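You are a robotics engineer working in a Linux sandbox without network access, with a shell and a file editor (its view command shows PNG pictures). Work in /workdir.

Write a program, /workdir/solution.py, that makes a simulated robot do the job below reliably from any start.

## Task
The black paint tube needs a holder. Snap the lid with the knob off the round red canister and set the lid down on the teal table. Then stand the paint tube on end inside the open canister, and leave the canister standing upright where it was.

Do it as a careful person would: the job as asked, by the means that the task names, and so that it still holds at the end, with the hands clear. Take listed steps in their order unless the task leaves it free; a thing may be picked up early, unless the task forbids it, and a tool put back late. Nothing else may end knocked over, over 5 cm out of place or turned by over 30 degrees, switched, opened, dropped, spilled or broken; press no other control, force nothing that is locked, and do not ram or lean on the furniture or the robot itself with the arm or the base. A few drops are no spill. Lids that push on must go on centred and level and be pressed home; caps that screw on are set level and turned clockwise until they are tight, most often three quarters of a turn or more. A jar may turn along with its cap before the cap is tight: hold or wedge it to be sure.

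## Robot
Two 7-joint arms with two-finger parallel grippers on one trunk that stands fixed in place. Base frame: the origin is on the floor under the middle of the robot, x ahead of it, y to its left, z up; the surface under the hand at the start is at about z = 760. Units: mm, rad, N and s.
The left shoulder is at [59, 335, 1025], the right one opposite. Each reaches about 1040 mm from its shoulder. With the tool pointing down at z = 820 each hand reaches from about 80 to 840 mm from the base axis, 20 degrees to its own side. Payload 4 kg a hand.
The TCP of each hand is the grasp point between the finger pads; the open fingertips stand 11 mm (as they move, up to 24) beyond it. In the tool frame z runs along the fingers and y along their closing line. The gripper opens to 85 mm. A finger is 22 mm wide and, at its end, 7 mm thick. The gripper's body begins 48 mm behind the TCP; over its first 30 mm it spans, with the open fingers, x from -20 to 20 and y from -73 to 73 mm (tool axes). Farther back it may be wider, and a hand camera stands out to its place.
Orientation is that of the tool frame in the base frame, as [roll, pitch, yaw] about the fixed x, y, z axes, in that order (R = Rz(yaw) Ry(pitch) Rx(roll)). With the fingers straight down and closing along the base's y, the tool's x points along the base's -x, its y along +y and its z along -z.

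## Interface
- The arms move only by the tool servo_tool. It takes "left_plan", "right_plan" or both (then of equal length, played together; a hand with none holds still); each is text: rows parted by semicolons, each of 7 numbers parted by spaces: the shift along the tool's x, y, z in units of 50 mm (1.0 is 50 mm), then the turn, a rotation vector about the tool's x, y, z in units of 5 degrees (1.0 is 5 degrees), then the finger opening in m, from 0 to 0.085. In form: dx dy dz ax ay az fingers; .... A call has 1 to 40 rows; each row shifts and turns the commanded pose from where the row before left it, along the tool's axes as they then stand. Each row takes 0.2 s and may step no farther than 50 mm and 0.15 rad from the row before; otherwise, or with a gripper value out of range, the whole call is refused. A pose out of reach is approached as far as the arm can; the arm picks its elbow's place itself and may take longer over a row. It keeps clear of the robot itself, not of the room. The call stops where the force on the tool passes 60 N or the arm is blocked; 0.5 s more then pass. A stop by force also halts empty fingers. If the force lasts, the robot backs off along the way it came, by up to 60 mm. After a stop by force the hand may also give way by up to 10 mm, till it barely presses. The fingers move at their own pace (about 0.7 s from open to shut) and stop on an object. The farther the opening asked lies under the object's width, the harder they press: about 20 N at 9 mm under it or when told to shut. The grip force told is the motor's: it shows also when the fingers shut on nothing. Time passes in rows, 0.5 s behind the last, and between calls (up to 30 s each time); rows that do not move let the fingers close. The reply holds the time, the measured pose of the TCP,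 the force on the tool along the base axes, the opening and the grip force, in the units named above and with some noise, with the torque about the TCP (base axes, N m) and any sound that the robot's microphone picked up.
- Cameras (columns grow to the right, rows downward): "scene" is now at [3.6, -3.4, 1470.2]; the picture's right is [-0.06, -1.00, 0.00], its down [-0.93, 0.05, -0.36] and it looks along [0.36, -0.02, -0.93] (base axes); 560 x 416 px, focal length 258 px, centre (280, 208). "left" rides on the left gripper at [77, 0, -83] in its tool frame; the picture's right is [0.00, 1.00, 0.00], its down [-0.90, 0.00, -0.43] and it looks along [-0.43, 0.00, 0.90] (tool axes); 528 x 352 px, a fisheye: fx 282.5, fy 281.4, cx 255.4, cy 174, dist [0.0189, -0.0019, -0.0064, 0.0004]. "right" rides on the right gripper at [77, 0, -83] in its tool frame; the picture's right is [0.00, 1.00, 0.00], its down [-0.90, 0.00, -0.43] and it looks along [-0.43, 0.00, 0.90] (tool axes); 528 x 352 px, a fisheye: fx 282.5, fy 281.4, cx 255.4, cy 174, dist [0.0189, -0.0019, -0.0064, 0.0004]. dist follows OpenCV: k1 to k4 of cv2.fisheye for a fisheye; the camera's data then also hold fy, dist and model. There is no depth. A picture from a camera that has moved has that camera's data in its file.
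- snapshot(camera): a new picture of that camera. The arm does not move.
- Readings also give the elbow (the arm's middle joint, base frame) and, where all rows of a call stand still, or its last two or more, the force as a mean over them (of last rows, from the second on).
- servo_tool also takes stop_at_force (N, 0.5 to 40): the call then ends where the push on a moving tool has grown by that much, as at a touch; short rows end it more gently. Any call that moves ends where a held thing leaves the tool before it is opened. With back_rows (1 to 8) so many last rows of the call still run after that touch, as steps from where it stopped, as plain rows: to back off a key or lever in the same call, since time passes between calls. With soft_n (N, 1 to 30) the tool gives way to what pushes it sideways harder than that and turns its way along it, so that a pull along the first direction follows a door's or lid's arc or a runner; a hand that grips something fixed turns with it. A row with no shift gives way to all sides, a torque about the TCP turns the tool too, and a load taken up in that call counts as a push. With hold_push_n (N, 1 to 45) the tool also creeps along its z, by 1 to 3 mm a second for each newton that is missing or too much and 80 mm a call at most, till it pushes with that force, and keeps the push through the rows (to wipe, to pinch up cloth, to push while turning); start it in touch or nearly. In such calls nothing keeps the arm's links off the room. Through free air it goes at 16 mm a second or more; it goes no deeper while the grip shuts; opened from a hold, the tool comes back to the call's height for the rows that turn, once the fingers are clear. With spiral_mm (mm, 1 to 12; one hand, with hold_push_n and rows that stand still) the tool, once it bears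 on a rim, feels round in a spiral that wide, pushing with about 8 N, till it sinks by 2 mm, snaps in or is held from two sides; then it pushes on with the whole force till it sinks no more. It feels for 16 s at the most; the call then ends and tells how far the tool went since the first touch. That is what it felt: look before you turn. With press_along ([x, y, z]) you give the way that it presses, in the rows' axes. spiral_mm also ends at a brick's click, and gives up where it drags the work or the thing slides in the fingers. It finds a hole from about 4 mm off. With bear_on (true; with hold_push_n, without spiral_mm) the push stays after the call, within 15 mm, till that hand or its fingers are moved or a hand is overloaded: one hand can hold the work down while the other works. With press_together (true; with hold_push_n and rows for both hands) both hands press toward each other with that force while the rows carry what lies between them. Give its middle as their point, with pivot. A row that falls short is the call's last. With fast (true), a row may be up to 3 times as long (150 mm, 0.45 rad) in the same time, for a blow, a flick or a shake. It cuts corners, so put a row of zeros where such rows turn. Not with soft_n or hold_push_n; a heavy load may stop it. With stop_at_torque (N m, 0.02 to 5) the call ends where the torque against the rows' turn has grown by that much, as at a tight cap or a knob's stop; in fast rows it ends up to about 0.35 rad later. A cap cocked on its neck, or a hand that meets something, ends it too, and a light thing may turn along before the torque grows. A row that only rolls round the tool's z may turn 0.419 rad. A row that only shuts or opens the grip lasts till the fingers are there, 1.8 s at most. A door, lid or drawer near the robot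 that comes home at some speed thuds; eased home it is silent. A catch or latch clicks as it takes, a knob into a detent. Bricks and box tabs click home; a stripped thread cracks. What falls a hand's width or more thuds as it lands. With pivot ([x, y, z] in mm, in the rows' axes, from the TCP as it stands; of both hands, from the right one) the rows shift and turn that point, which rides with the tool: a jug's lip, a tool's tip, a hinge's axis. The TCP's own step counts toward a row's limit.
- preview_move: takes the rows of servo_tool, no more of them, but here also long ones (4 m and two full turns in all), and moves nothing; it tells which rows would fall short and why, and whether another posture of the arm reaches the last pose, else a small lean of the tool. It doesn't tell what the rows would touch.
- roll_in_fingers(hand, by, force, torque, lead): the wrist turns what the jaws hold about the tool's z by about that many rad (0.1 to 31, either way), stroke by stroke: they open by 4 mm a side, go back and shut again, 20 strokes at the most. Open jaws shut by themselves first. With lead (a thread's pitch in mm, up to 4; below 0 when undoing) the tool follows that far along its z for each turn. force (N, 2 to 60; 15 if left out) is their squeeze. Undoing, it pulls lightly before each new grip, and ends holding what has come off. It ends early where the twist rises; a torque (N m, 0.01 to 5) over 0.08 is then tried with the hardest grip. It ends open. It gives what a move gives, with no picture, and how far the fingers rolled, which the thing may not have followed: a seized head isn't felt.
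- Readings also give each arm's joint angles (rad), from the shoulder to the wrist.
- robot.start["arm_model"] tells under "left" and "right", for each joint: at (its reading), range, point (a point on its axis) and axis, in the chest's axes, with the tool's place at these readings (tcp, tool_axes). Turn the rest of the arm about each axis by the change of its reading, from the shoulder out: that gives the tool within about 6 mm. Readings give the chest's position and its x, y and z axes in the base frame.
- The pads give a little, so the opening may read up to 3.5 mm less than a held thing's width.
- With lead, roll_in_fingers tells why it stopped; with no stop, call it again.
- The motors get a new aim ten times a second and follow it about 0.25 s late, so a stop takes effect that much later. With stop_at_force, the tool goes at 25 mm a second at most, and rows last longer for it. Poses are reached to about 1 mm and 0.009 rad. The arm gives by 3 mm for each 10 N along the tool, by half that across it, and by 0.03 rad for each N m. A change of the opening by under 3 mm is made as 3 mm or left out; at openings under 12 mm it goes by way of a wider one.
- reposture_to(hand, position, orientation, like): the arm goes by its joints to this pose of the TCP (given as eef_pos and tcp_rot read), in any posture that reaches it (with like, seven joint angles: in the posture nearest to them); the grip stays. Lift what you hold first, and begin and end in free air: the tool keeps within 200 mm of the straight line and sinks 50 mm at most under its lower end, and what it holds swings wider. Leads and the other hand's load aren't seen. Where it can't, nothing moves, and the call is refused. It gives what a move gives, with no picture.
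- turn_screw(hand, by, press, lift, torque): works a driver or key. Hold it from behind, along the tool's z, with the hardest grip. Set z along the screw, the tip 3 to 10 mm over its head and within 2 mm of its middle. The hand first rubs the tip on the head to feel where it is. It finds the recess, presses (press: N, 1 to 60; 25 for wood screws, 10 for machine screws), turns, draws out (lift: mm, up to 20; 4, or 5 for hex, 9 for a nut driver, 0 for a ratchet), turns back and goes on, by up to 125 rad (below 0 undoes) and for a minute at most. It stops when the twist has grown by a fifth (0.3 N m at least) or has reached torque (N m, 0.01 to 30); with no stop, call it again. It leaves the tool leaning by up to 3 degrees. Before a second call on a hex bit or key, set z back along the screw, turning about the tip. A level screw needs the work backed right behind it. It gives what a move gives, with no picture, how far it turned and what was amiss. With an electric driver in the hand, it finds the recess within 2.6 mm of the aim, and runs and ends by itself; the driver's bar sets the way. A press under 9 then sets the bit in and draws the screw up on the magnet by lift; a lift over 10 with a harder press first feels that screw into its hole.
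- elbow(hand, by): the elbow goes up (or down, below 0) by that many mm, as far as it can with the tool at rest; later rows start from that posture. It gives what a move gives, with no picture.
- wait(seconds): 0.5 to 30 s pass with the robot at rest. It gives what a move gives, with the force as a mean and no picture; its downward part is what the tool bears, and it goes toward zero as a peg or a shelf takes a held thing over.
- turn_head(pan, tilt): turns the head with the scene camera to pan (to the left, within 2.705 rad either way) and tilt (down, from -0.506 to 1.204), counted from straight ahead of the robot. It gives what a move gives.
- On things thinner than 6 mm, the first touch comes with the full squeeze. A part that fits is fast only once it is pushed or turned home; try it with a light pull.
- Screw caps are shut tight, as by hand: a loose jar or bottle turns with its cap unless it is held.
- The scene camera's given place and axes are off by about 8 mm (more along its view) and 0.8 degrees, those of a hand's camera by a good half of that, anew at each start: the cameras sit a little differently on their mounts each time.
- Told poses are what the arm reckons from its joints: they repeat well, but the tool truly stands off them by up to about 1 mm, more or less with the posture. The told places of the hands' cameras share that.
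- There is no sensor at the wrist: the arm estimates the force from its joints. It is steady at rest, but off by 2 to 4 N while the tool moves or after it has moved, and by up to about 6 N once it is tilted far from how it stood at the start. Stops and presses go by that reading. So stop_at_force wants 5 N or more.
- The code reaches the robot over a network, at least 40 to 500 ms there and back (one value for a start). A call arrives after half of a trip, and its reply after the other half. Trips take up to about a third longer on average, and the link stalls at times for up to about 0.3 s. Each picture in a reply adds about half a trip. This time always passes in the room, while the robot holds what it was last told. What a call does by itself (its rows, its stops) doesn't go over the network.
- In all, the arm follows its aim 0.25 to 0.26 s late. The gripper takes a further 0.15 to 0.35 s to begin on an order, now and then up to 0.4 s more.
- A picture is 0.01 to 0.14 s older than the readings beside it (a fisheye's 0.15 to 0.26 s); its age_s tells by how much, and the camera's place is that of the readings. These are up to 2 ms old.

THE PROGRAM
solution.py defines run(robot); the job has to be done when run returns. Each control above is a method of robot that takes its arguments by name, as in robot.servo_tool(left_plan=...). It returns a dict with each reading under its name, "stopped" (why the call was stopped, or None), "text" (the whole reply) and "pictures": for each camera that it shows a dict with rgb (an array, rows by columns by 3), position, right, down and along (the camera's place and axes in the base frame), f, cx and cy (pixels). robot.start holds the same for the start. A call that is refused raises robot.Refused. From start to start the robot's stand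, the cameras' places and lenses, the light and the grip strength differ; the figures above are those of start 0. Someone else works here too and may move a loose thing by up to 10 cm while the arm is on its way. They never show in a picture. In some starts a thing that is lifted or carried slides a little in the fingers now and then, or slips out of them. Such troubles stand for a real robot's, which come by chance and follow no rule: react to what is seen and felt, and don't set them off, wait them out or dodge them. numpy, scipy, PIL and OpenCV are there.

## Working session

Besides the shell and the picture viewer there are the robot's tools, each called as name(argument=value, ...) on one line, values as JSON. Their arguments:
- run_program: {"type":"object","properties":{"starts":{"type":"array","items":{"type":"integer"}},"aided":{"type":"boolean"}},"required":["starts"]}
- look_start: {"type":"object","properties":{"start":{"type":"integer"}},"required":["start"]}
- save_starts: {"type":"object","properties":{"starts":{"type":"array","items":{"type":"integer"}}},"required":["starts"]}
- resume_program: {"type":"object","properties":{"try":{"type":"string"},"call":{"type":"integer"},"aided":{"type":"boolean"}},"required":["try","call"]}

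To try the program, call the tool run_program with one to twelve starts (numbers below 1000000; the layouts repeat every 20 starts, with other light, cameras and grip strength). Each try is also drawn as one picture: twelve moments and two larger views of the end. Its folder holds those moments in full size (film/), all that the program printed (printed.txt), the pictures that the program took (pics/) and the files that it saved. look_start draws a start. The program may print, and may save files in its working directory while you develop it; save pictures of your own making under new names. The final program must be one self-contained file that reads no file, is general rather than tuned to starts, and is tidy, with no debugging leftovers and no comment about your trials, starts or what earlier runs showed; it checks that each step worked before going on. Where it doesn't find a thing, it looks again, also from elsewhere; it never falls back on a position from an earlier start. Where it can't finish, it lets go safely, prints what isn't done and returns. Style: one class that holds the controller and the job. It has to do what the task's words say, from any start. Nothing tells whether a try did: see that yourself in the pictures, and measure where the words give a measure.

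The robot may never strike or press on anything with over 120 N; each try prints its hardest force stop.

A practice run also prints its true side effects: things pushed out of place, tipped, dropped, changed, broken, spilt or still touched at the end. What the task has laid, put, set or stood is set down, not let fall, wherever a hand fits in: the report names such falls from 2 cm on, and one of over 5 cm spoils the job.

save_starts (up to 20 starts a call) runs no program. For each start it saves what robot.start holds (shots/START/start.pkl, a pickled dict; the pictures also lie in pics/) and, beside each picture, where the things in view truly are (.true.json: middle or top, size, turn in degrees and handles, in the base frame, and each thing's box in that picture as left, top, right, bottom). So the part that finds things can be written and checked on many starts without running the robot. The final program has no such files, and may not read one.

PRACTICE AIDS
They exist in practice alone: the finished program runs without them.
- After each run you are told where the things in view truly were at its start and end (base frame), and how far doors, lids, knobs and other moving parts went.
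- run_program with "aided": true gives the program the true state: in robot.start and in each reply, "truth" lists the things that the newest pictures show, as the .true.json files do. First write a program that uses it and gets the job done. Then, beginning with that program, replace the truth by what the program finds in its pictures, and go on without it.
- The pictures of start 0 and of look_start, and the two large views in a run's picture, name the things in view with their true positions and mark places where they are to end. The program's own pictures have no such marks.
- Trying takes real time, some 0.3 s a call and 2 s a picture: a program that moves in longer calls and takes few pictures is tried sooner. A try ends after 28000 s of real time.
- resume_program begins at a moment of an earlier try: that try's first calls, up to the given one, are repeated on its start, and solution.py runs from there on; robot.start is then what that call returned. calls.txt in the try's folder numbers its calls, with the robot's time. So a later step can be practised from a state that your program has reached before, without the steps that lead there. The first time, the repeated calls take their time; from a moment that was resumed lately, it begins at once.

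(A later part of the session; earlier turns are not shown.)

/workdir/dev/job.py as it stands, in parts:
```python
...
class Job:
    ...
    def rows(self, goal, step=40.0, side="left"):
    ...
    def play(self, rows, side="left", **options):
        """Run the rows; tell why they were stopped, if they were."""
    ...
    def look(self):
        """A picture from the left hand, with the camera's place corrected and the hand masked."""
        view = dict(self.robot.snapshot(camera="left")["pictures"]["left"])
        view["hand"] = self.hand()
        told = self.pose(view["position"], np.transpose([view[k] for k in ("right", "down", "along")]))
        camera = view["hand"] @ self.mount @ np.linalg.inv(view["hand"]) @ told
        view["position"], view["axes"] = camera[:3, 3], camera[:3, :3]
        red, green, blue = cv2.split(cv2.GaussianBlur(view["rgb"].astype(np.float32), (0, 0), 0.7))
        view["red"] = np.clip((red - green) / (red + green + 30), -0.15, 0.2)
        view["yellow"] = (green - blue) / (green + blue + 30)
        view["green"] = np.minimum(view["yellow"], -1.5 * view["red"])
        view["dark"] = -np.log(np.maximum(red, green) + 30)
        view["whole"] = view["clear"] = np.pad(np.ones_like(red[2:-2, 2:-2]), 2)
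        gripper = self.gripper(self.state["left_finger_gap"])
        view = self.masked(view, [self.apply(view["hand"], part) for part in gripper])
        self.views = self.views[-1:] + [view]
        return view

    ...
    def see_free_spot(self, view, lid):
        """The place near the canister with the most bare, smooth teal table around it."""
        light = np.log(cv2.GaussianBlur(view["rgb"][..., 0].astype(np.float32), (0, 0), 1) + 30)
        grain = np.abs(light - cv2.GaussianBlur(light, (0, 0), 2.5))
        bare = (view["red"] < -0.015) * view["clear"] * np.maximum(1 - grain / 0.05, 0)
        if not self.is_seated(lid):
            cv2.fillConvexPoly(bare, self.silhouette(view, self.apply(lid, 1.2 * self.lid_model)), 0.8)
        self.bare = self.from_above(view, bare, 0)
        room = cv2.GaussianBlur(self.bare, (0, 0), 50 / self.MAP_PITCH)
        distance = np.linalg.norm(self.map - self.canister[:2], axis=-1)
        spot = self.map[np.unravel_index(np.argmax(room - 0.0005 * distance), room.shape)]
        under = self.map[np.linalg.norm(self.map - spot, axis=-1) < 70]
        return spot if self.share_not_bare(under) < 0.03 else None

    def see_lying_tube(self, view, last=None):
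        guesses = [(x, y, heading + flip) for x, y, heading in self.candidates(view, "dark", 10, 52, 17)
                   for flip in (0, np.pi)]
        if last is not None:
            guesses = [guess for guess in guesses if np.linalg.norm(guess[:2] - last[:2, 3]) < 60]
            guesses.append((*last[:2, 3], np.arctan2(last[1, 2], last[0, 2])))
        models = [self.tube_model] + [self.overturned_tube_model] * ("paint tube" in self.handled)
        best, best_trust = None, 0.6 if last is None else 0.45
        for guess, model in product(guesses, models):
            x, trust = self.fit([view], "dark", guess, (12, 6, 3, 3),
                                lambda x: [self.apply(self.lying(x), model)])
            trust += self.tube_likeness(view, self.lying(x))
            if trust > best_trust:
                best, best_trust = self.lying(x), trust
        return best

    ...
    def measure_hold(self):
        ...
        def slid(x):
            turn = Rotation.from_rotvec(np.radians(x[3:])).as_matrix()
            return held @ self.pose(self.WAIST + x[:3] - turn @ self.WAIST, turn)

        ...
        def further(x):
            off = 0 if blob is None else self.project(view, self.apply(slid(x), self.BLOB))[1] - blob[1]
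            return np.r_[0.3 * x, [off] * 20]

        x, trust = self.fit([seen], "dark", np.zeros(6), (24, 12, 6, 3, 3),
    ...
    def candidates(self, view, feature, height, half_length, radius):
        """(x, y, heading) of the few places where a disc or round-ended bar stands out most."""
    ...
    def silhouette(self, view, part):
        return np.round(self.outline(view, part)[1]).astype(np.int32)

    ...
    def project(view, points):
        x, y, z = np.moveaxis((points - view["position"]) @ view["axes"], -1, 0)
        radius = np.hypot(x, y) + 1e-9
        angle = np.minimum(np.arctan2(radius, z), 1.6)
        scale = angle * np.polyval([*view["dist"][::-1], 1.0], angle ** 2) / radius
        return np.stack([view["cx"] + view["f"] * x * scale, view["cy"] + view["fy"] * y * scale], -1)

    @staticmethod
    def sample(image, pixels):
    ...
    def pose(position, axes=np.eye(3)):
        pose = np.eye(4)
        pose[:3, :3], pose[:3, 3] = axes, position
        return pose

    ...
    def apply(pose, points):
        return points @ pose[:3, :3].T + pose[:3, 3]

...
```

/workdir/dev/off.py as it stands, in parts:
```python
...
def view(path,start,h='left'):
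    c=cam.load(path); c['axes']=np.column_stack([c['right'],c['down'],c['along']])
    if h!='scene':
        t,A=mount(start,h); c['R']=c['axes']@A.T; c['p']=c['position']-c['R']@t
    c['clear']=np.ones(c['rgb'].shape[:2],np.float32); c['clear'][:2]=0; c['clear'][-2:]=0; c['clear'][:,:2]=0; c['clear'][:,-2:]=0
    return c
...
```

```bash
cd /workdir; awk 'length>100{print FILENAME": "FNR": "length}' dev/job.py; sed -n 1,310p dev/job.py
```

```text
dev/job.py: 447: 103
dev/job.py: 593: 103
dev/job.py: 602: 104
dev/job.py: 646: 104
dev/job.py: 795: 102
"""Take the lid off the red canister, set it on the table and stand the paint tube in the canister.

The left arm does the work and sees through its hand camera. A thing is found by fitting the
outline of its model to the picture. Poses are 4 x 4 matrices in the base frame, lengths are in mm.
A step that goes wrong raises RuntimeError; the hand then lets go safely and the step starts anew.
"""
from itertools import product

import cv2
import numpy as np
from scipy.optimize import least_squares
from scipy.spatial.transform import Rotation


class Job:
    TABLE = 760.0
    UP = np.array([0.0, 0.0, 1.0])
    ATTEMPTS = 6

    # Models, as rings of (place on the axis, offset along x, radius along x, radius along y).
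    CANISTER = [(0, 0, 43, 43), (80, 0, 43, 43)]
    LID = [(0, 0, 45.5, 45.5), (11, 0, 45.5, 45.5), (14, 0, 43.5, 43.5), (26, 0, 8, 8)]
    TUBE = [(-69.3, -14.5, 1, 18), (-10, -6, 9.5, 17.3), (42, 0, 14.8, 15.2), (68, 1, 13, 13)]
    OVERTURNED_TUBE = [(-69.3, -14.5, 1, 18), (-10, -7.5, 9.5, 17.3), (42, 0, 14.8, 15.2),
                       (68, 5.8, 13, 13)]
    FLOOR = 4.0          # over the canister's foot: its floor,
    SEAT = 66.0          # the edge of the lid when it is on,
    RIM = 80.0           # and its rim
    SKIRT = 6.5          # over the lid's edge: the middle of its skirt,
    KNOB = 39.0          # its knob,
    KNOB_TOP = 44.0      # the knob's top,
    KNOB_GRIP = 49.0     # and the TCP when the fingertips reach the lid's dome
    CAP = np.array([0.0, 0.0, 69.5])       # points of the tube: z runs to the cap, x is its top
    BLOB = np.array([10.5, 0.0, 42.0])     # the dried green paint behind the cap
    WAIST = np.array([1.0, 0.0, -27.5])    # where the fingers hold it, clear of the canister's rim
    TUBE_GRIP_DIP = np.radians(65)         # between the fingers and the tube
    HAND_SIDE = np.array([0.26, 0.97, 0.0])    # where the hand is, seen from the standing tube

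    OPEN = 85.0
    REACH = 760.0
    SHOULDER = np.array([59.0, 335.0])
    FAR_LOOK = 320.0     # the TCP's height over the table when it looks for a thing
    TURNING_HEIGHT = 250.0
    LOOKOUTS = [(350, 100), (350, -120), (520, 0), (520, 220), (330, 320)]
    LOOKOUT_RANGE = (300, -160), (560, 350)
    POSTURE = [-0.25, 0.4, -1.05, 1.5, 0.35, 1.45, 2.3]
    RIGHT_HAND_PARKED = (370.0, -460.0, 1200.0)
    MAP_PITCH = 4.0

    def __init__(self, robot):
        self.robot = robot
        self.state = robot.start
        self.opening = {"left": self.OPEN, "right": self.OPEN}
        self.canister_model = self.solid(self.CANISTER)
        self.lid_model = self.solid(self.LID)
        self.skirt_model = self.solid(self.LID[:-1]) - self.SKIRT * self.UP
        self.closed_model = np.vstack([self.canister_model, self.lid_model + self.SEAT * self.UP])
        self.tube_model = self.solid(self.TUBE)
        self.overturned_tube_model = self.solid(self.OVERTURNED_TUBE)
        self.map = np.dstack(np.meshgrid(np.arange(100, 850, self.MAP_PITCH),
                                         np.arange(-520, 600, self.MAP_PITCH), indexing="ij"))
        self.mount = np.eye(4)   # takes the hand camera, in the tool frame, to where it truly sits
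        self.views = []          # the last two pictures
        self.bare = None         # on the map: 1 where the table is bare, 0 where it is not
        self.canister = None     # the middle of the canister's foot
        self.handled = set()     # the things that have been in the hand
        self.picked_at = None    # the hand's pose when it took what it now holds
        self.hold = None         # the held thing's pose in the tool frame
        self.held_width = 0.0

    # ------------------------------------------------------------------ the job

    def run(self):
        """The tube's step looks for itself whether the canister is open, so it is tried even if
        a lid that has fallen could not be set down anew."""
        steps = {"setting the lid on the table": self.remove_lid,
                 "standing the paint tube in the canister": self.stand_tube}
        ready = self.persist(self.get_ready)
        undone = [name for name, step in steps.items() if not (ready and self.persist(step))]
        if undone:
            print(f"Not done: {'; '.join(undone)}.")
        else:
            print("Done: the lid lies on the table and the paint tube stands in the canister.")

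    def persist(self, step):
        for _ in range(self.ATTEMPTS):
            try:
                step()
                return True
            except (RuntimeError, self.robot.Refused) as trouble:
                print(f"Setback: {trouble}")
                self.let_go()
        return False

    def let_go(self):
        """Put what the hand holds back where it was taken, and lift the hand clear."""
        try:
            if self.hold is not None:
                self.rise(210)
                self.travel(self.shifted(self.picked_at, 40 * self.UP))
        except (RuntimeError, self.robot.Refused) as trouble:
            print(f"Setback while putting back: {trouble}")
        try:
            if self.hold is not None:
                self.move(self.at_height(self.hand(), 20), step=6, touch=6)
                self.release()
            self.rise(210)
        except (RuntimeError, self.robot.Refused) as trouble:
            print(f"Setback while letting go: {trouble}")

    def get_ready(self):
        right = self.hand("right")
        for place in ([*right[:2, 3], self.RIGHT_HAND_PARKED[2]], self.RIGHT_HAND_PARKED):
            self.play(self.rows(self.pose(place, right[:3, :3]), side="right"), side="right")
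        self.mount = self.search("outline of the fingers", self.see_fingertips)

    def remove_lid(self):
        lid, spot = self.find_lid_and_spot()
        if self.is_hemmed_in(lid):
            print("The lid is left where it fell on the table: the hand has no room there.")
            return
        self.take_lid(lid)
        lid = self.set_lid_down(spot)
        if not self.is_on_table(self.home_in("lid", lid, self.see_lid, self.lid_grip)):
            raise RuntimeError("the lid is not seen lying on the table")

    def find_lid_and_spot(self):
        """Map the table from over the lid, again if a close look finds the lid elsewhere."""
        lid = self.search("lid", self.see_lid, self.canister)
        for _ in range(self.ATTEMPTS):
            if self.canister is None or self.is_seated(lid):
                self.canister = self.under(lid)
            place = lid[:3, 3]
            spot = self.search("free spot", lambda view: self.see_free_spot(view, lid), place)
            if not self.is_hemmed_in(lid):
                lid = self.home_in("lid", lid, self.see_lid, self.lid_grip)
            if np.linalg.norm(lid[:3, 3] - place) < 30:
                return lid, spot
        raise RuntimeError("the lid does not stay in one place")

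    def take_lid(self, lid):
        if self.is_knob_up(lid):
            self.reach(self.lid_grip(lid), 50)
            self.confirm("lid", lid, self.see_knob, 6)
            self.grasp("lid", lid, 18.5, 25)
        else:
            self.reach(self.lid_grip(lid), 36)
            self.grasp("lid", lid, 0.6, 12)

    def set_lid_down(self, spot):
        """Lift the lid over the canister's rim, carry it clear, and lower it until it touches."""
        def holding(place, height):
            return self.pose([*place, self.TABLE + height], self.picked_at[:3, :3])

        lid, start = self.hand() @ self.hold, self.hand()[:2, 3]
        hang = self.KNOB_GRIP + (0 if self.is_knob_up(lid) else 20)
        end = spot + (start - lid[:2, 3]) / 2
        aside = start + (end - start) * 105 / max(np.linalg.norm(end - start), 105)
        clear = max(self.RIM + hang + 19, self.height(self.hand()) + 30)
        self.move(holding(start, clear), step=8)
        self.move(holding(aside, clear), step=25)
        touched = (self.move(holding(end, hang + 25), step=10, touch=8)
                   or self.move(holding(end, self.KNOB_GRIP - 12), step=3, touch=6))
        if not touched or self.height(self.hand()) > hang + 22:
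            raise RuntimeError("the lid did not come down on the table")
        lid = self.hand() @ self.hold
        self.release()
        return lid

    def stand_tube(self):
        if "paint tube" in self.handled and self.tube_is_in_canister():
            return
        self.find_canister()
        tube = self.take_tube()
        if self.lies_awkwardly(tube):
            self.turn_tube(tube)
            self.take_tube()
        self.put_tube_in()
        self.move(self.hand() @ self.pose([0, 0, -80]))
        if not self.tube_is_in_canister():
            raise RuntimeError("the paint tube is not seen standing in the canister")

    def take_tube(self):
        """Pick the tube up and tell how it lay."""
        tube = self.search("paint tube", self.see_lying_tube)
        tube = self.search("paint tube", self.see_lying_tube, tube[:3, 3])
        tube = self.home_in("paint tube", tube, self.see_lying_tube, self.tube_grip)
        self.reach(self.tube_grip(tube), 60)
        self.confirm("paint tube", tube, self.see_lying_tube, 7)
        self.grasp("paint tube", tube, 28, 42)
        self.move(self.shifted(self.hand(), 30 * self.UP), step=10)
        return tube

    def turn_tube(self, tube):
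        """Lay the held tube down again, turned to suit the slanted grip."""
        ways = [self.lying([*tube[:2, 3], heading]) for heading in (-0.3, -1.1, 0.4, -1.8)]
        goal = min(ways, key=self.lies_awkwardly) @ np.linalg.inv(self.hold)
        self.travel(self.shifted(goal, 35 * self.UP))
        if not self.move(self.shifted(goal, -10 * self.UP), step=3, touch=6):
            raise RuntimeError("the paint tube did not come down on the table")
        self.release()

    def put_tube_in(self):
        """Lower the held tube, plumb and cap first, until it stands on the canister's floor."""
        for _ in range(self.ATTEMPTS):
            if not self.enter_canister():
                self.find_canister()
                continue
            self.move(self.holding_tube(self.FLOOR + 10))
            if self.move(self.holding_tube(self.FLOOR - 12), step=2, touch=5):
                self.measure_hold()
                if self.turn_between(self.hand(), self.holding_tube(self.FLOOR)) < 0.06:
                    self.release()
                    return
        raise RuntimeError("the paint tube could not be brought down in the canister")

    def enter_canister(self):
        """Bring the held tube's cap into the canister; tell whether the canister was there."""
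        self.travel(self.holding_tube(self.RIM + 30, beyond=70))
        self.measure_hold()
        self.move(self.holding_tube(self.RIM + 25), step=25)
        if not self.canister_is_below(self.measure_hold()):
            return False
        self.move(self.holding_tube(self.RIM + 25))
        touched = self.move(self.holding_tube(self.FLOOR + 15), step=5, touch=8)
        return not touched and self.canister_is_below(self.measure_hold())

    def find_canister(self):
        self.canister = self.search("open canister", self.see_canister, self.canister)

    def tube_is_in_canister(self):
        tube = self.plumb(self.canister, self.FLOOR)
        for back in (80, 220):
            self.travel(self.at_height(self.tube_grip(tube) @ self.pose([0, 0, -back]), 200))
            if self.see_standing_tube(self.look(), tube) is not None:
                return True
        return False

    # ------------------------------------------------------------------ poses of things and grips

    def is_knob_up(self, lid):
        return lid[2, 2] > 0

    def is_seated(self, lid):
        return self.is_knob_up(lid) and abs(self.height(lid) - self.SEAT) < 8

    def is_on_table(self, lid):
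        lowest = self.apply(lid, np.vstack([self.lid_model, self.KNOB_TOP * self.UP]))[:, 2].min()
        ring = lid[:3, 3] + self.solid([(0, 0, 65, 65)])
        return lowest < self.TABLE + 8 and self.share_not_bare(ring) < 0.65

    def is_hemmed_in(self, lid):
        return self.is_on_table(lid) and self.crowding(self.lid_grip(lid)) > 0.03

    def crowding(self, grip):
        """How much of the table under the gripper is taken by other things."""
        outline = self.box(np.arange(-24, 25, 4), np.arange(-68, 69, 4), (0,))
        return self.share_not_bare(self.apply(grip, outline))

    def share_not_bare(self, points):
        cells = (points[None, :, :2] - self.map[0, 0]) / self.MAP_PITCH
        return np.mean(self.sample(self.bare, cells[..., ::-1]) < 0.1)

    def lid_grip(self, lid):
        """The hand's pose for holding the lid, turned to where it has most room: by the knob or,
        if that is underneath, by the skirt where it is plumb."""
        grips = []
        for yaw in np.radians(np.arange(-30, 150, 10)):
            back = [-np.cos(yaw), -np.sin(yaw), 0]
            if self.is_knob_up(lid):
                knob = self.apply(lid, self.KNOB_GRIP * self.UP)
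                grips.append((self.pose(knob, self.axes(-lid[:3, 2], back)), 0.02 * abs(yaw)))
                continue
            axes = self.axes(-self.UP, back)
            across = self.axes(lid[:3, 2], axes[:, 1])[:, 0]
            grips += [(self.pose(lid[:3, 3] + side * across + 13.5 * self.UP, axes),
                       0.02 * abs(yaw) + 5 * across[2] ** 2) for side in (-44.5, 44.5)]
        if self.is_seated(lid):
            return min(grips, key=lambda grip: grip[1])[0]
        return min(grips, key=lambda grip: grip[1] + self.crowding(grip[0]))[0]

    def lies_awkwardly(self, tube):
        """Whether the slanted grip would be out of reach or run the camera into the canister."""
        towards = self.SHOULDER - tube[:2, 3]
        camera = self.apply(tube, np.array([0, 0, -140]))
        return (tube[:2, 2] @ towards > 0.05 * np.linalg.norm(towards)
                or np.linalg.norm(camera - self.canister) < 100)

    def tube_grip(self, tube):
        """The hand's pose for holding the tube: slanted, so that the hand is clear of the table
        when the tube lies and clear of the canister when it stands; straight down if it lies
        awkwardly."""
        dip, back = (np.pi / 2, 8.5) if self.lies_awkwardly(tube) else (self.TUBE_GRIP_DIP, 12.5)
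        axes = self.axes([-np.sin(dip), 0, np.cos(dip)], [0, 0, -1])
        return tube @ self.pose(self.WAIST - back * axes[:, 2], axes)

    def holding_tube(self, height, beyond=0):
        """The hand's pose that has the held tube plumb over the canister, or that far beyond."""
        tube = self.plumb(self.canister - beyond * self.HAND_SIDE, height)
        return tube @ np.linalg.inv(self.hold)

    def lying(self, place):
        """The tube's pose when it lies on the table at (x, y, heading of its cap)."""
        x, y, heading = place
        axes = self.axes([np.cos(heading), np.sin(heading), 0], self.UP)
        return self.pose([x, y, self.TABLE + 15], axes)

    def plumb(self, place, height):
        """The tube's pose when it is balanced on end, with its cap that high over the place."""
        axes = self.axes(0.015 * self.HAND_SIDE - self.UP, self.HAND_SIDE)
```

```bash
cd /workdir; python3 - <<'EOF'
s=open('dev/job.py').read()
def rep(a,b,n=1):
    global s
    assert s.count(a)==n,(a,s.count(a))
    s=s.replace(a,b)
rep('except (RuntimeError, self.robot.Refused) as trouble','except self.troubles as trouble',3)
rep('''        self.state = robot.start
''','''        self.state = robot.start
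        self.troubles = (RuntimeError, ValueError, cv2.error, robot.Refused)
''')
rep('''            self.play(self.rows(self.pose(place, right[:3, :3]), side="right"), side="right")
''','''            if self.play(self.rows(self.pose(place, right[:3, :3]), side="right"), side="right"):
                raise RuntimeError("the right arm could not be moved out of the way")
''')
rep('''        told = self.pose(view["position"], np.transpose([view[k] for k in ("right", "down", "along")]))
''','''        told = self.pose(view["position"], np.column_stack([view["right"], view["down"],
                                                            view["along"]]))
''')
rep('''            cv2.fillConvexPoly(bare, self.silhouette(view, self.apply(lid, 1.2 * self.lid_model)), 0.8)
''','''            under_lid = self.silhouette(view, self.apply(lid, 1.2 * self.lid_model))
            cv2.fillConvexPoly(bare, under_lid, 0.8)
''')
rep('''        guesses = [(x, y, heading + flip) for x, y, heading in self.candidates(view, "dark", 10, 52, 17)
                   for flip in (0, np.pi)]
''','''        bars = self.candidates(view, "dark", 10, 52, 17)
        guesses = [(x, y, heading + flip) for x, y, heading in bars for flip in (0, np.pi)]
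''')
rep('''            off = 0 if blob is None else self.project(view, self.apply(slid(x), self.BLOB))[1] - blob[1]
            return np.r_[0.3 * x, [off] * 20]
''','''            row = self.project(view, self.apply(slid(x), self.BLOB))[1]
            return np.r_[0.3 * x, [0 if blob is None else row - blob[1]] * 20]
''')
rep('''        return np.stack([view["cx"] + view["f"] * x * scale, view["cy"] + view["fy"] * y * scale], -1)
''','''        return np.stack([view["cx"] + view["f"] * x * scale,
                         view["cy"] + view["fy"] * y * scale], axis=-1)
''')
open('dev/job.py','w').write(s)
EOF
awk 'length>100{print FILENAME": "FNR": "length}' dev/job.py; python3 -m pyflakes dev/job.py 2>&1 | head; cp dev/job.py solution.py; sed -n 572,690p solution.py
```

```text
python3.13: No module named pyflakes
        for guess in guesses:
            place, trust = self.fit([view], "red", guess, (12, 6, 3, 3),
                                    lambda x: [self.canister_model + [*x, self.TABLE]])
            foot = np.append(place, self.TABLE)
            lidless = all(self.see_knob(view, self.pose(foot + edge * self.UP)) is None
                          for edge in (0, self.SEAT))
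            if trust > best_trust and lidless:
                best, best_trust = foot, trust
        return best

    def canister_is_below(self, view):
        """Whether, past the held tube, the canister's inside is seen where it should be."""
        view = self.masked(view, [self.apply(view["hand"] @ self.hold, 1.15 * self.tube_model)])
        disc = self.solid([(40, 0, radius, radius) for radius in range(6, 40, 4)])
        pixels = self.project(view, (self.canister + disc)[None])
        red = self.sample(view["red"], pixels)[self.sample(view["clear"], pixels) > 0.99]
        return len(red) > 10 and (red > -0.045).mean() > 0.8

    def see_free_spot(self, view, lid):
        """The place near the canister with the most bare, smooth teal table around it."""
        light = np.log(cv2.GaussianBlur(view["rgb"][..., 0].astype(np.float32), (0, 0), 1) + 30)
        grain = np.abs(light - cv2.GaussianBlur(light, (0, 0), 2.5))
        bare = (view["red"] < -0.015) * view["clear"] * np.maximum(1 - grain / 0.05, 0)
        if not self.is_seated(lid):
            under_lid = self.silhouette(view, self.apply(lid, 1.2 * self.lid_model))
            cv2.fillConvexPoly(bare, under_lid, 0.8)
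        self.bare = self.from_above(view, bare, 0)
        room = cv2.GaussianBlur(self.bare, (0, 0), 50 / self.MAP_PITCH)
        distance = np.linalg.norm(self.map - self.canister[:2], axis=-1)
        spot = self.map[np.unravel_index(np.argmax(room - 0.0005 * distance), room.shape)]
        under = self.map[np.linalg.norm(self.map - spot, axis=-1) < 70]
        return spot if self.share_not_bare(under) < 0.03 else None

    def see_lying_tube(self, view, last=None):
        bars = self.candidates(view, "dark", 10, 52, 17)
        guesses = [(x, y, heading + flip) for x, y, heading in bars for flip in (0, np.pi)]
        if last is not None:
            guesses = [guess for guess in guesses if np.linalg.norm(guess[:2] - last[:2, 3]) < 60]
            guesses.append((*last[:2, 3], np.arctan2(last[1, 2], last[0, 2])))
        models = [self.tube_model] + [self.overturned_tube_model] * ("paint tube" in self.handled)
        best, best_trust = None, 0.6 if last is None else 0.45
        for guess, model in product(guesses, models):
            x, trust = self.fit([view], "dark", guess, (12, 6, 3, 3),
                                lambda x: [self.apply(self.lying(x), model)])
            trust += self.tube_likeness(view, self.lying(x))
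            if trust > best_trust:
                best, best_trust = self.lying(x), trust
        return best

    def tube_likeness(self, view, tube):
        """What colours add to the trust in a tube's outline: it has to be dark between lighter
        sides with little red about, and the green blob tells its ends apart."""
        zone = self.box((0,), np.arange(-28, 29, 4), np.arange(-55, 60, 5)).reshape(15, -1, 3)
        strips = self.project(view, self.apply(tube, zone))
        dark = self.sample((view["dark"] + 6) * view["clear"], strips)
        contrast = np.percentile(dark[3:12], 75) - np.median(dark[[0, 1, -2, -1]])
        if contrast < 0.3 or np.mean(self.sample(view["red"], strips) > 0.15) > 0.14:
            return -1.0
        patch = self.BLOB + self.box((0,), np.arange(-8, 9, 2), np.arange(-16, 17, 2))
        green = self.sample(view["green"], self.project(view, self.apply(tube, patch[None])))
        return 0.15 if np.percentile(green, 85) > 0.04 else 0.0

    def measure_hold(self):
        """Look how the tube sits in the fingers, by its outline and its paint blob."""
        view = self.look()
        held = view["hand"] @ self.hold

        def slid(x):
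            turn = Rotation.from_rotvec(np.radians(x[3:])).as_matrix()
            return held @ self.pose(self.WAIST + x[:3] - turn @ self.WAIST, turn)

        blob = self.see_blob(view, held)
        seen = view
        if blob is not None:
            seen = dict(view, clear=view["clear"].copy())
            cv2.circle(seen["clear"], blob.astype(int).tolist(), 32, 0, -1)

        def further(x):
            row = self.project(view, self.apply(slid(x), self.BLOB))[1]
            return np.r_[0.3 * x, [0 if blob is None else row - blob[1]] * 20]

        x, trust = self.fit([seen], "dark", np.zeros(6), (24, 12, 6, 3, 3),
                            lambda x: [self.apply(slid(x), self.tube_model)], further, in_view=0.4)
        if trust > 0.5:
            self.hold = np.linalg.inv(view["hand"]) @ slid(x)
        return view

    def see_blob(self, view, tube):
        """The pixel in the middle of the green paint on the tube."""
        u, v = self.project(view, self.apply(tube, self.BLOB)).astype(int)
        window = np.s_[max(v - 30, 0):v + 16, max(u - 28, 0):u + 29]
        green = cv2.GaussianBlur(view["green"], (0, 0), 1)[window]
        if green.size == 0 or green.max() < 0.07:
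            return None
        _, labels, stats, middles = cv2.connectedComponentsWithStats(
            (green > 0.7 * green.max()).astype(np.uint8))
        label = labels.flat[green.argmax()]
        if not 15 < stats[label, cv2.CC_STAT_AREA] < 500:
            return None
        return middles[label] + [window[1].start, window[0].start]

    def see_standing_tube(self, view, tube):
        cap = self.apply(tube, self.CAP)

        def standing(x):
            axes = Rotation.from_rotvec(np.radians(x[2:])).as_matrix() @ tube[:3, :3]
            return self.pose(cap + [x[0], x[1], 0] - axes @ self.CAP, axes)

        best, best_trust = None, 0.5
        for lean in self.box((0, -12, 12), (0, -12, 12), (0,)):
            x, trust = self.fit([view], "dark", [0, 0, *lean], (24, 12, 6, 3, 3),
                                lambda x: [self.apply(standing(x), self.tube_model)],
                                lambda x: np.tile(x * [0.5, 0.5, 0, 0, 0.01], 20))
            if trust > best_trust:
                best, best_trust = standing(x), trust
        return best

    # ------------------------------------------------------------------ working with pictures
```

run_program(starts=[100,101,102,103,104,105,106,107,108,109])

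```text
start 100: the program ran to its end; ended at 85 s after 57 calls; force stops 0; side effects: none; picture: runs/041_start100/film.png
truly, at the start (base frame, mm): canister middle [370.0, 60.0, 800.0], turned 90.0 degrees; paint tube middle [329.0, -190.0, 775.0], turned 160.0 degrees; lid middle [370.0, 60.0, 848.0], turned 90.0 degrees; box lid middle [570.0, 300.0, 857.0], turned 102.0 degrees; stapler arm middle [369.0, 281.0, 801.0], turned to -0.0 degrees (shut 0.0, open 9.0); stapler middle [370.0, 280.0, 776.0], turned 110.0 degrees; gift box middle [570.0, 300.0, 808.0], turned 102.0 degrees; craft kit in cellophane middle [535.0, -131.0, 765.0], turned 66.0 degrees; craft kit in cellophane middle [554.0, -258.0, 768.0], turned 68.0 degrees; disc sander plug middle [432.0, 550.0, 845.0], turned 90.0 degrees
truly, at the end (base frame, mm): canister middle [370.0, 58.0, 800.0], turned 89.0 degrees; paint tube middle [369.0, 58.0, 833.0], turned -117.0 degrees; oval tin top [370.0, 58.0, 764.0], turned 89.0 degrees; stapler arm middle [369.0, 281.0, 801.0], turned to -0.0 degrees (shut 0.0, open 9.0); lid middle [546.0, 107.0, 782.0], turned 89.0 degrees; stapler middle [370.0, 280.0, 776.0], turned 110.0 degrees; box lid middle [570.0, 300.0, 857.0], turned 102.0 degrees; gift box middle [570.0, 300.0, 808.0], turned 102.0 degrees; paper gift bag middle [462.0, -564.0, 874.0]; paper gift bag middle [558.0, -556.0, 874.0]; craft kit in cellophane middle [535.0, -131.0, 765.0], turned 66.0 degrees; paper gift bag middle [484.0, -697.0, 874.0]; paper gift bag middle [637.0, -558.0, 874.0]; paper gift bag middle [558.0, -689.0, 874.0]
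truly, parts that move: stapler arm turns from 0 (shut) to 9 (open) degrees: -0 at the start, -0 to -0 on the way, -0 at the end
Done: the lid lies on the table and the paint tube stands in the canister.

start 101: the program ran to its end; ended at 140 s after 87 calls; force stops 0; side effects: none; picture: runs/041_start101/film.png
truly, at the start (base frame, mm): canister middle [420.0, 110.0, 800.0], turned 90.0 degrees; paint tube middle [379.0, -140.0, 775.0], turned 160.0 degrees; box lid middle [620.0, 350.0, 857.0], turned 102.0 degrees; lid middle [420.0, 110.0, 848.0], turned 90.0 degrees; stapler arm middle [420.0, 331.0, 801.0], turned to -0.0 degrees (shut 0.0, open 9.0); stapler middle [420.0, 330.0, 776.0], turned 110.0 degrees; gift box middle [620.0, 350.0, 808.0], turned 102.0 degrees; craft kit in cellophane middle [585.0, -81.0, 765.0], turned 66.0 degrees; craft kit in cellophane middle [604.0, -208.0, 768.0], turned 68.0 degrees; disc sander plug middle [482.0, 600.0, 845.0], turned 90.0 degrees; paper gift bag middle [511.0, -514.0, 874.0]; paper gift bag middle [608.0, -507.0, 874.0]
truly, at the end (base frame, mm): canister middle [420.0, 109.0, 800.0], turned 90.0 degrees; paint tube middle [417.0, 112.0, 833.0], turned -120.0 degrees; oval tin top [420.0, 109.0, 764.0], turned 90.0 degrees; stapler arm middle [420.0, 331.0, 801.0], turned to -0.0 degrees (shut 0.0, open 9.0); lid middle [593.0, 159.0, 782.0], turned 90.0 degrees; stapler middle [420.0, 330.0, 776.0], turned 110.0 degrees; box lid middle [620.0, 350.0, 857.0], turned 102.0 degrees; gift box middle [620.0, 350.0, 808.0], turned 102.0 degrees; paper gift bag middle [511.0, -514.0, 874.0]; craft kit in cellophane middle [585.0, -81.0, 765.0], turned 66.0 degrees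; paper gift bag middle [608.0, -507.0, 874.0]; paper gift bag middle [534.0, -648.0, 874.0]; disc sander plug middle [482.0, 600.0, 845.0], turned 90.0 degrees; paper gift bag middle [608.0, -640.0, 874.0]
truly, parts that move: stapler arm turns from 0 (shut) to 9 (open) degrees: -0 at the start, -0 to -0 on the way, -0 at the end
Setback: it found no way there; nothing moved
Done: the lid lies on the table and the paint tube stands in the canister.

start 102: the program ran to its end; ended at 79 s after 57 calls; force stops 0; side effects: none; picture: runs/041_start102/film.png
truly, at the start (base frame, mm): canister middle [370.0, 110.0, 800.0], turned 90.0 degrees; paint tube middle [329.0, -140.0, 775.0], turned 160.0 degrees; box lid middle [570.0, 350.0, 857.0], turned 102.0 degrees; stapler arm middle [370.0, 331.0, 801.0], turned to -0.0 degrees (shut 0.0, open 9.0); gift box middle [570.0, 350.0, 808.0], turned 102.0 degrees; stapler middle [370.0, 330.0, 776.0], turned 110.0 degrees; lid middle [370.0, 110.0, 848.0], turned 90.0 degrees; disc sander plug middle [432.0, 600.0, 845.0], turned 90.0 degrees; craft kit in cellophane middle [535.0, -81.0, 765.0], turned 66.0 degrees; craft kit in cellophane middle [554.0, -208.0, 768.0], turned 68.0 degrees; disc sander cord middle [593.0, 572.0, 768.0]
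truly, at the end (base frame, mm): canister middle [369.0, 109.0, 800.0], turned 90.0 degrees; paint tube middle [366.0, 113.0, 833.0], turned -125.0 degrees; oval tin top [369.0, 109.0, 764.0], turned 90.0 degrees; stapler arm middle [370.0, 331.0, 801.0], turned to -0.0 degrees (shut 0.0, open 9.0); lid middle [544.0, 161.0, 782.0], turned 90.0 degrees; stapler middle [370.0, 330.0, 776.0], turned 110.0 degrees; box lid middle [570.0, 350.0, 857.0], turned 102.0 degrees; gift box middle [570.0, 350.0, 808.0], turned 102.0 degrees; paper gift bag middle [461.0, -514.0, 874.0]; paper gift bag middle [558.0, -507.0, 874.0]; paper gift bag middle [484.0, -648.0, 874.0]; craft kit in cellophane middle [535.0, -81.0, 765.0], turned 66.0 degrees; paper gift bag middle [558.0, -640.0, 874.0]; paper gift bag middle [637.0, -509.0, 874.0]; disc sander plug middle [432.0, 600.0, 845.0], turned 90.0 degrees
truly, parts that move: stapler arm turns from 0 (shut) to 9 (open) degrees: -0 at the start, -0 to -0 on the way, -0 at the end
Done: the lid lies on the table and the paint tube stands in the canister.

start 103: the program ran to its end; ended at 142 s after 90 calls; force stops 0; side effects: none; picture: runs/041_start103/film.png
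truly, at the start (base frame, mm): canister middle [320.0, 110.0, 800.0], turned 90.0 degrees; paint tube middle [279.0, -140.0, 775.0], turned 160.0 degrees; box lid middle [520.0, 350.0, 857.0], turned 102.0 degrees; gift box middle [520.0, 350.0, 808.0], turned 102.0 degrees; craft kit in cellophane middle [485.0, -81.0, 765.0], turned 66.0 degrees; stapler arm middle [319.0, 331.0, 801.0], turned to -0.0 degrees (shut 0.0, open 9.0); craft kit in cellophane middle [504.0, -208.0, 768.0], turned 68.0 degrees; lid middle [320.0, 110.0, 848.0], turned 90.0 degrees; stapler middle [320.0, 330.0, 776.0], turned 110.0 degrees; disc sander plug middle [382.0, 600.0, 845.0], turned 90.0 degrees; craft kit in cellophane middle [641.0, -127.0, 771.0], turned 66.0 degrees; disc sander cord middle [543.0, 572.0, 768.0]; craft kit in cellophane middle [627.0, -270.0, 773.0], turned 75.0 degrees; paper gift bag middle [508.0, -506.0, 874.0]; paper gift bag middle [412.0, -514.0, 874.0]
truly, at the end (base frame, mm): canister middle [320.0, 109.0, 800.0], turned 90.0 degrees; paint tube middle [319.0, 110.0, 833.0], turned -121.0 degrees; oval tin top [320.0, 109.0, 764.0], turned 90.0 degrees; lid middle [441.0, 152.0, 782.0], turned 97.0 degrees; stapler arm middle [319.0, 331.0, 801.0], turned to -0.0 degrees (shut 0.0, open 9.0); stapler middle [320.0, 330.0, 776.0], turned 110.0 degrees; box lid middle [519.0, 353.0, 857.0], turned 102.0 degrees; gift box middle [520.0, 352.0, 808.0], turned 101.0 degrees; paper gift bag middle [412.0, -514.0, 874.0]; paper gift bag middle [508.0, -506.0, 874.0]; paper gift bag middle [434.0, -647.0, 874.0]; paper gift bag middle [587.0, -508.0, 874.0]; paper gift bag middle [508.0, -639.0, 874.0]; craft kit in cellophane middle [485.0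, -81.0, 765.0], turned 66.0 degrees; disc sander plug middle [382.0, 600.0, 845.0], turned 90.0 degrees; paper gift bag middle [583.0, -643.0, 874.0]
truly, parts that move: stapler arm turns from 0 (shut) to 9 (open) degrees: -0 at the start, -0 to -0 on the way, -0 at the end
Setback: what the hand held has slipped out
Setback while letting go: the arm was stopped: stopped in row 1 (left hand): the held thing left the tool; the commanded pose is now the measured one
Setback: what the hand held has slipped out
Done: the lid lies on the table and the paint tube stands in the canister.

start 104: the program ran to its end; ended at 82 s after 57 calls; force stops 0; side effects: none; picture: runs/041_start104/film.png
truly, at the start (base frame, mm): canister middle [370.0, 60.0, 800.0], turned 90.0 degrees; paint tube middle [329.0, -190.0, 775.0], turned 160.0 degrees; box lid middle [570.0, 300.0, 857.0], turned 102.0 degrees; gift box middle [570.0, 300.0, 808.0], turned 102.0 degrees; stapler arm middle [369.0, 281.0, 801.0], turned to -0.0 degrees (shut 0.0, open 9.0); lid middle [370.0, 60.0, 848.0], turned 90.0 degrees; stapler middle [370.0, 280.0, 776.0], turned 110.0 degrees; craft kit in cellophane middle [535.0, -131.0, 765.0], turned 66.0 degrees; disc sander plug middle [432.0, 550.0, 845.0], turned 90.0 degrees; craft kit in cellophane middle [554.0, -258.0, 768.0], turned 68.0 degrees; disc sander cord middle [593.0, 522.0, 768.0]
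truly, at the end (base frame, mm): canister middle [370.0, 59.0, 800.0], turned 90.0 degrees; paint tube middle [371.0, 60.0, 833.0], turned -118.0 degrees; oval tin top [370.0, 59.0, 764.0], turned 90.0 degrees; stapler arm middle [369.0, 281.0, 801.0], turned to -0.0 degrees (shut 0.0, open 9.0); lid middle [545.0, 112.0, 782.0], turned 90.0 degrees; stapler middle [370.0, 280.0, 776.0], turned 110.0 degrees; box lid middle [570.0, 300.0, 857.0], turned 102.0 degrees; gift box middle [570.0, 300.0, 808.0], turned 102.0 degrees; paper gift bag middle [462.0, -564.0, 874.0]; paper gift bag middle [558.0, -556.0, 874.0]; craft kit in cellophane middle [535.0, -131.0, 765.0], turned 66.0 degrees; paper gift bag middle [484.0, -697.0, 874.0]; disc sander plug middle [432.0, 550.0, 845.0], turned 90.0 degrees; paper gift bag middle [637.0, -558.0, 874.0]; paper gift bag middle [558.0, -689.0, 874.0]
truly, parts that move: stapler arm turns from 0 (shut) to 9 (open) degrees: -0 at the start, -0 to -0 on the way, -0 at the end
Done: the lid lies on the table and the paint tube stands in the canister.

start 105: the program ran to its end; ended at 79 s after 57 calls; force stops 0; side effects: none; picture: runs/041_start105/film.png
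truly, at the start (base frame, mm): canister middle [420.0, 110.0, 800.0], turned 90.0 degrees; paint tube middle [379.0, -140.0, 775.0], turned 160.0 degrees; stapler arm middle [420.0, 331.0, 801.0], turned to -0.0 degrees (shut 0.0, open 9.0); box lid middle [620.0, 350.0, 857.0], turned 102.0 degrees; lid middle [420.0, 110.0, 848.0], turned 90.0 degrees; stapler middle [420.0, 330.0, 776.0], turned 110.0 degrees; gift box middle [620.0, 350.0, 808.0], turned 102.0 degrees; disc sander plug middle [482.0, 600.0, 845.0], turned 90.0 degrees; craft kit in cellophane middle [585.0, -81.0, 765.0], turned 66.0 degrees; craft kit in cellophane middle [604.0, -208.0, 768.0], turned 68.0 degrees; paper gift bag middle [511.0, -514.0, 874.0]; paper gift bag middle [608.0, -507.0, 874.0]; disc sander cord middle [643.0, 572.0, 768.0]
truly, at the end (base frame, mm): canister middle [420.0, 111.0, 800.0], turned 90.0 degrees; paint tube middle [415.0, 112.0, 833.0], turned -129.0 degrees; oval tin top [420.0, 111.0, 764.0], turned 90.0 degrees; stapler arm middle [420.0, 331.0, 801.0], turned to -0.0 degrees (shut 0.0, open 9.0); lid middle [588.0, 160.0, 782.0], turned 90.0 degrees; stapler middle [420.0, 330.0, 776.0], turned 110.0 degrees; box lid middle [620.0, 350.0, 857.0], turned 102.0 degrees; gift box middle [620.0, 350.0, 808.0], turned 102.0 degrees; paper gift bag middle [511.0, -514.0, 874.0]; craft kit in cellophane middle [585.0, -81.0, 765.0], turned 66.0 degrees; paper gift bag middle [608.0, -507.0, 874.0]; paper gift bag middle [534.0, -648.0, 874.0]; paper gift bag middle [608.0, -640.0, 874.0]
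truly, parts that move: stapler arm turns from 0 (shut) to 9 (open) degrees: -0 at the start, -0 to -0 on the way, -0 at the end
Done: the lid lies on the table and the paint tube stands in the canister.

start 106: the program ran to its end; ended at 95 s after 57 calls; force stops 0; side effects: none; picture: runs/041_start106/film.png
truly, at the start (base frame, mm): canister middle [370.0, 110.0, 800.0], turned 90.0 degrees; paint tube middle [329.0, -140.0, 775.0], turned 160.0 degrees; lid middle [370.0, 110.0, 848.0], turned 90.0 degrees; craft kit in cellophane middle [535.0, -81.0, 765.0], turned 66.0 degrees; box lid middle [570.0, 350.0, 857.0], turned 102.0 degrees; craft kit in cellophane middle [554.0, -208.0, 768.0], turned 68.0 degrees; stapler arm middle [370.0, 331.0, 801.0], turned to -0.0 degrees (shut 0.0, open 9.0); stapler middle [370.0, 330.0, 776.0], turned 110.0 degrees; gift box middle [570.0, 350.0, 808.0], turned 102.0 degrees; paper gift bag middle [461.0, -514.0, 874.0]; paper gift bag middle [558.0, -507.0, 874.0]; craft kit in cellophane middle [691.0, -127.0, 771.0], turned 66.0 degrees; craft kit in cellophane middle [677.0, -270.0, 773.0], turned 75.0 degrees
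truly, at the end (base frame, mm): canister middle [370.0, 109.0, 800.0], turned 90.0 degrees; paint tube middle [367.0, 112.0, 833.0], turned -117.0 degrees; oval tin top [370.0, 109.0, 764.0], turned 90.0 degrees; stapler arm middle [370.0, 331.0, 801.0], turned to -0.0 degrees (shut 0.0, open 9.0); lid middle [544.0, 163.0, 782.0], turned 90.0 degrees; stapler middle [370.0, 330.0, 776.0], turned 110.0 degrees; box lid middle [570.0, 350.0, 857.0], turned 102.0 degrees; gift box middle [570.0, 350.0, 808.0], turned 102.0 degrees; paper gift bag middle [461.0, -514.0, 874.0]; paper gift bag middle [558.0, -507.0, 874.0]; paper gift bag middle [484.0, -648.0, 874.0]; craft kit in cellophane middle [535.0, -81.0, 765.0], turned 66.0 degrees; paper gift bag middle [558.0, -640.0, 874.0]; paper gift bag middle [637.0, -509.0, 874.0]; disc sander plug middle [432.0, 600.0, 845.0], turned 90.0 degrees
truly, parts that move: stapler arm turns from 0 (shut) to 9 (open) degrees: -0 at the start, -0 to -0 on the way, -0 at the end
Done: the lid lies on the table and the paint tube stands in the canister.

start 107: the program ran to its end; ended at 76 s after 57 calls; force stops 0; side effects: none; picture: runs/041_start107/film.png
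truly, at the start (base frame, mm): canister middle [320.0, 110.0, 800.0], turned 90.0 degrees; paint tube middle [279.0, -140.0, 775.0], turned 160.0 degrees; lid middle [320.0, 110.0, 848.0], turned 90.0 degrees; box lid middle [520.0, 350.0, 857.0], turned 102.0 degrees; stapler arm middle [319.0, 331.0, 801.0], turned to -0.0 degrees (shut 0.0, open 9.0); gift box middle [520.0, 350.0, 808.0], turned 102.0 degrees; craft kit in cellophane middle [485.0, -81.0, 765.0], turned 66.0 degrees; stapler middle [320.0, 330.0, 776.0], turned 110.0 degrees; craft kit in cellophane middle [504.0, -208.0, 768.0], turned 68.0 degrees; craft kit in cellophane middle [641.0, -127.0, 771.0], turned 66.0 degrees; craft kit in cellophane middle [627.0, -270.0, 773.0], turned 75.0 degrees
truly, at the end (base frame, mm): canister middle [319.0, 111.0, 800.0], turned 90.0 degrees; paint tube middle [315.0, 115.0, 833.0], turned -125.0 degrees; oval tin top [319.0, 111.0, 764.0], turned 90.0 degrees; stapler arm middle [319.0, 331.0, 801.0], turned to -0.0 degrees (shut 0.0, open 9.0); lid middle [492.0, 168.0, 782.0], turned 90.0 degrees; stapler middle [320.0, 330.0, 776.0], turned 110.0 degrees; box lid middle [520.0, 350.0, 857.0], turned 102.0 degrees; gift box middle [520.0, 350.0, 808.0], turned 102.0 degrees; paper gift bag middle [412.0, -514.0, 874.0]; paper gift bag middle [508.0, -506.0, 874.0]; paper gift bag middle [434.0, -647.0, 874.0]; paper gift bag middle [587.0, -508.0, 874.0]; paper gift bag middle [508.0, -639.0, 874.0]; craft kit in cellophane middle [485.0, -81.0, 765.0], turned 66.0 degrees; disc sander plug middle [382.0, 600.0, 845.0], turned 90.0 degrees; paper gift bag middle [583.0, -643.0, 874.0]
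truly, parts that move: stapler arm turns from 0 (shut) to 9 (open) degrees: -0 at the start, -0 to -0 on the way, -0 at the end
Done: the lid lies on the table and the paint tube stands in the canister.

start 108: the program ran to its end; ended at 96 s after 57 calls; force stops 0; side effects: none; picture: runs/041_start108/film.png
truly, at the start (base frame, mm): canister middle [370.0, 60.0, 800.0], turned 90.0 degrees; paint tube middle [329.0, -190.0, 775.0], turned 160.0 degrees; oval tin top [370.0, 60.0, 764.0], turned 90.0 degrees; box lid middle [570.0, 300.0, 857.0], turned 102.0 degrees; gift box middle [570.0, 300.0, 808.0], turned 102.0 degrees; stapler arm middle [369.0, 281.0, 801.0], turned to -0.0 degrees (shut 0.0, open 9.0); lid middle [370.0, 60.0, 848.0], turned 90.0 degrees; craft kit in cellophane middle [554.0, -258.0, 768.0], turned 68.0 degrees; craft kit in cellophane middle [535.0, -131.0, 765.0], turned 66.0 degrees; stapler middle [370.0, 280.0, 776.0], turned 110.0 degrees; disc sander plug middle [432.0, 550.0, 845.0], turned 90.0 degrees; craft kit in cellophane middle [691.0, -177.0, 771.0], turned 66.0 degrees; craft kit in cellophane middle [677.0, -320.0, 773.0], turned 75.0 degrees; paper gift bag middle [558.0, -556.0, 874.0]; paper gift bag middle [462.0, -564.0, 874.0]; paper gift bag middle [637.0, -558.0, 874.0]
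truly, at the end (base frame, mm): canister middle [370.0, 59.0, 800.0], turned 90.0 degrees; paint tube middle [372.0, 62.0, 833.0], turned -106.0 degrees; oval tin top [370.0, 59.0, 764.0], turned 90.0 degrees; stapler arm middle [369.0, 281.0, 801.0], turned to -0.0 degrees (shut 0.0, open 9.0); lid middle [540.0, 110.0, 782.0], turned 90.0 degrees; stapler middle [370.0, 280.0, 776.0], turned 110.0 degrees; box lid middle [570.0, 300.0, 857.0], turned 102.0 degrees; gift box middle [570.0, 300.0, 808.0], turned 102.0 degrees; paper gift bag middle [462.0, -564.0, 874.0]; paper gift bag middle [558.0, -556.0, 874.0]; craft kit in cellophane middle [535.0, -131.0, 765.0], turned 66.0 degrees; paper gift bag middle [484.0, -697.0, 874.0]; disc sander plug middle [432.0, 550.0, 845.0], turned 90.0 degrees; paper gift bag middle [637.0, -558.0, 874.0]; paper gift bag middle [558.0, -689.0, 874.0]
truly, parts that move: stapler arm turns from 0 (shut) to 9 (open) degrees: -0 at the start, -0 to -0 on the way, -0 at the end
Done: the lid lies on the table and the paint tube stands in the canister.

start 109: the program ran to its end; ended at 108 s after 59 calls; force stops 0; side effects: none; picture: runs/041_start109/film.png
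truly, at the start (base frame, mm): canister middle [420.0, 110.0, 800.0], turned 90.0 degrees; paint tube middle [379.0, -140.0, 775.0], turned 160.0 degrees; lid middle [420.0, 110.0, 848.0], turned 90.0 degrees; stapler arm middle [420.0, 331.0, 801.0], turned to -0.0 degrees (shut 0.0, open 9.0); craft kit in cellophane middle [585.0, -81.0, 765.0], turned 66.0 degrees; box lid middle [620.0, 350.0, 857.0], turned 102.0 degrees; stapler middle [420.0, 330.0, 776.0], turned 110.0 degrees; craft kit in cellophane middle [604.0, -208.0, 768.0], turned 68.0 degrees; gift box middle [620.0, 350.0, 808.0], turned 102.0 degrees; craft kit in cellophane middle [741.0, -127.0, 771.0], turned 66.0 degrees
truly, at the end (base frame, mm): canister middle [420.0, 109.0, 800.0], turned 91.0 degrees; paint tube middle [416.0, 107.0, 833.0], turned -116.0 degrees; oval tin top [420.0, 109.0, 764.0], turned 91.0 degrees; stapler arm middle [420.0, 331.0, 801.0], turned to -0.0 degrees (shut 0.0, open 9.0); lid middle [593.0, 156.0, 782.0], turned 91.0 degrees; stapler middle [420.0, 330.0, 776.0], turned 110.0 degrees; box lid middle [620.0, 350.0, 857.0], turned 102.0 degrees; gift box middle [620.0, 350.0, 808.0], turned 102.0 degrees; paper gift bag middle [511.0, -514.0, 874.0]; craft kit in cellophane middle [585.0, -81.0, 765.0], turned 66.0 degrees; paper gift bag middle [608.0, -507.0, 874.0]; paper gift bag middle [534.0, -648.0, 874.0]; paper gift bag middle [608.0, -640.0, 874.0]
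truly, parts that move: stapler arm turns from 0 (shut) to 9 (open) degrees: -0 at the start, -0 to -0 on the way, -0 at the end
Done: the lid lies on the table and the paint tube stands in the canister.
```

```bash
cd /workdir; cut -c1-210 runs/041_start101/calls.txt | sed -n 34,50p; echo; cut -c1-130 runs/041_start103/calls.txt | sed -n 12,62p; echo; cut -c1-150 runs/041_start109/calls.txt | grep -n -i 'repost\|snap' | head -24
```

```text
34 54.3 s snapshot
35 56.4 s servo_tool
36 59.1 s servo_tool
37 59.4 s snapshot
38 62.5 s servo_tool
39 64.0 s servo_tool
40 65.8 s servo_tool
41 67.3 s servo_tool
42 69.0 s servo_tool
43 71.9 s servo_tool
44 73.1 s wait
45 75.1 s servo_tool
46 76.8 s servo_tool
47 78.0 s servo_tool
48 79.9 s servo_tool
49 84.7 s reposture_to
50 85.9 s servo_tool

12 28.6 s servo_tool
13 28.8 s snapshot
14 30.6 s servo_tool
15 32.3 s servo_tool
16 33.9 s servo_tool
17 38.8 s servo_tool
18 39.2 s servo_tool
19 40.9 s servo_tool
20 43.1 s servo_tool
21 44.9 s reposture_to
22 45.0 s snapshot
23 47.0 s reposture_to
24 47.1 s snapshot
25 48.6 s servo_tool
26 49.6 s servo_tool
27 49.8 s snapshot
28 51.3 s servo_tool
29 53.7 s servo_tool
30 53.8 s snapshot
31 55.7 s servo_tool
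32 59.0 s servo_tool
33 60.1 s wait
34 61.2 s servo_tool
35 62.0 s servo_tool
36 64.0 s servo_tool
37 65.7 s reposture_to
38 65.8 s snapshot
39 67.8 s reposture_to
40 67.9 s snapshot
41 69.8 s servo_tool
42 71.0 s servo_tool
43 71.1 s snapshot
44 72.7 s servo_tool
45 75.3 s servo_tool
46 75.4 s snapshot
47 77.3 s servo_tool
48 80.6 s servo_tool
49 82.0 s servo_tool
50 85.6 s servo_tool
51 88.4 s servo_tool
52 89.5 s wait
53 91.1 s servo_tool
54 92.5 s servo_tool
55 94.3 s servo_tool
56 95.4 s servo_tool
57 95.5 s snapshot
58 97.2 s servo_tool
59 98.9 s reposture_to
60 99.0 s snapshot
61 100.3 s reposture_to
62 100.4 s snapshot

3:3 8.3 s reposture_to
4:4 8.8 s snapshot
5:5 12.6 s reposture_to
6:6 13.0 s snapshot
7:7 16.2 s reposture_to
8:8 16.7 s snapshot
9:9 18.6 s reposture_to
10:10 19.0 s snapshot
12:12 21.4 s snapshot
15:15 26.9 s snapshot
26:26 50.2 s snapshot
28:28 54.5 s reposture_to
29:29 55.0 s snapshot
30:30 56.8 s reposture_to
31:31 57.2 s snapshot
32:32 61.4 s reposture_to
33:33 61.9 s snapshot
36:36 67.0 s snapshot
39:39 72.8 s snapshot
43:43 84.4 s reposture_to
45:45 86.0 s snapshot
47:47 88.2 s snapshot
50:50 94.7 s snapshot
54:54 100.2 s snapshot
```

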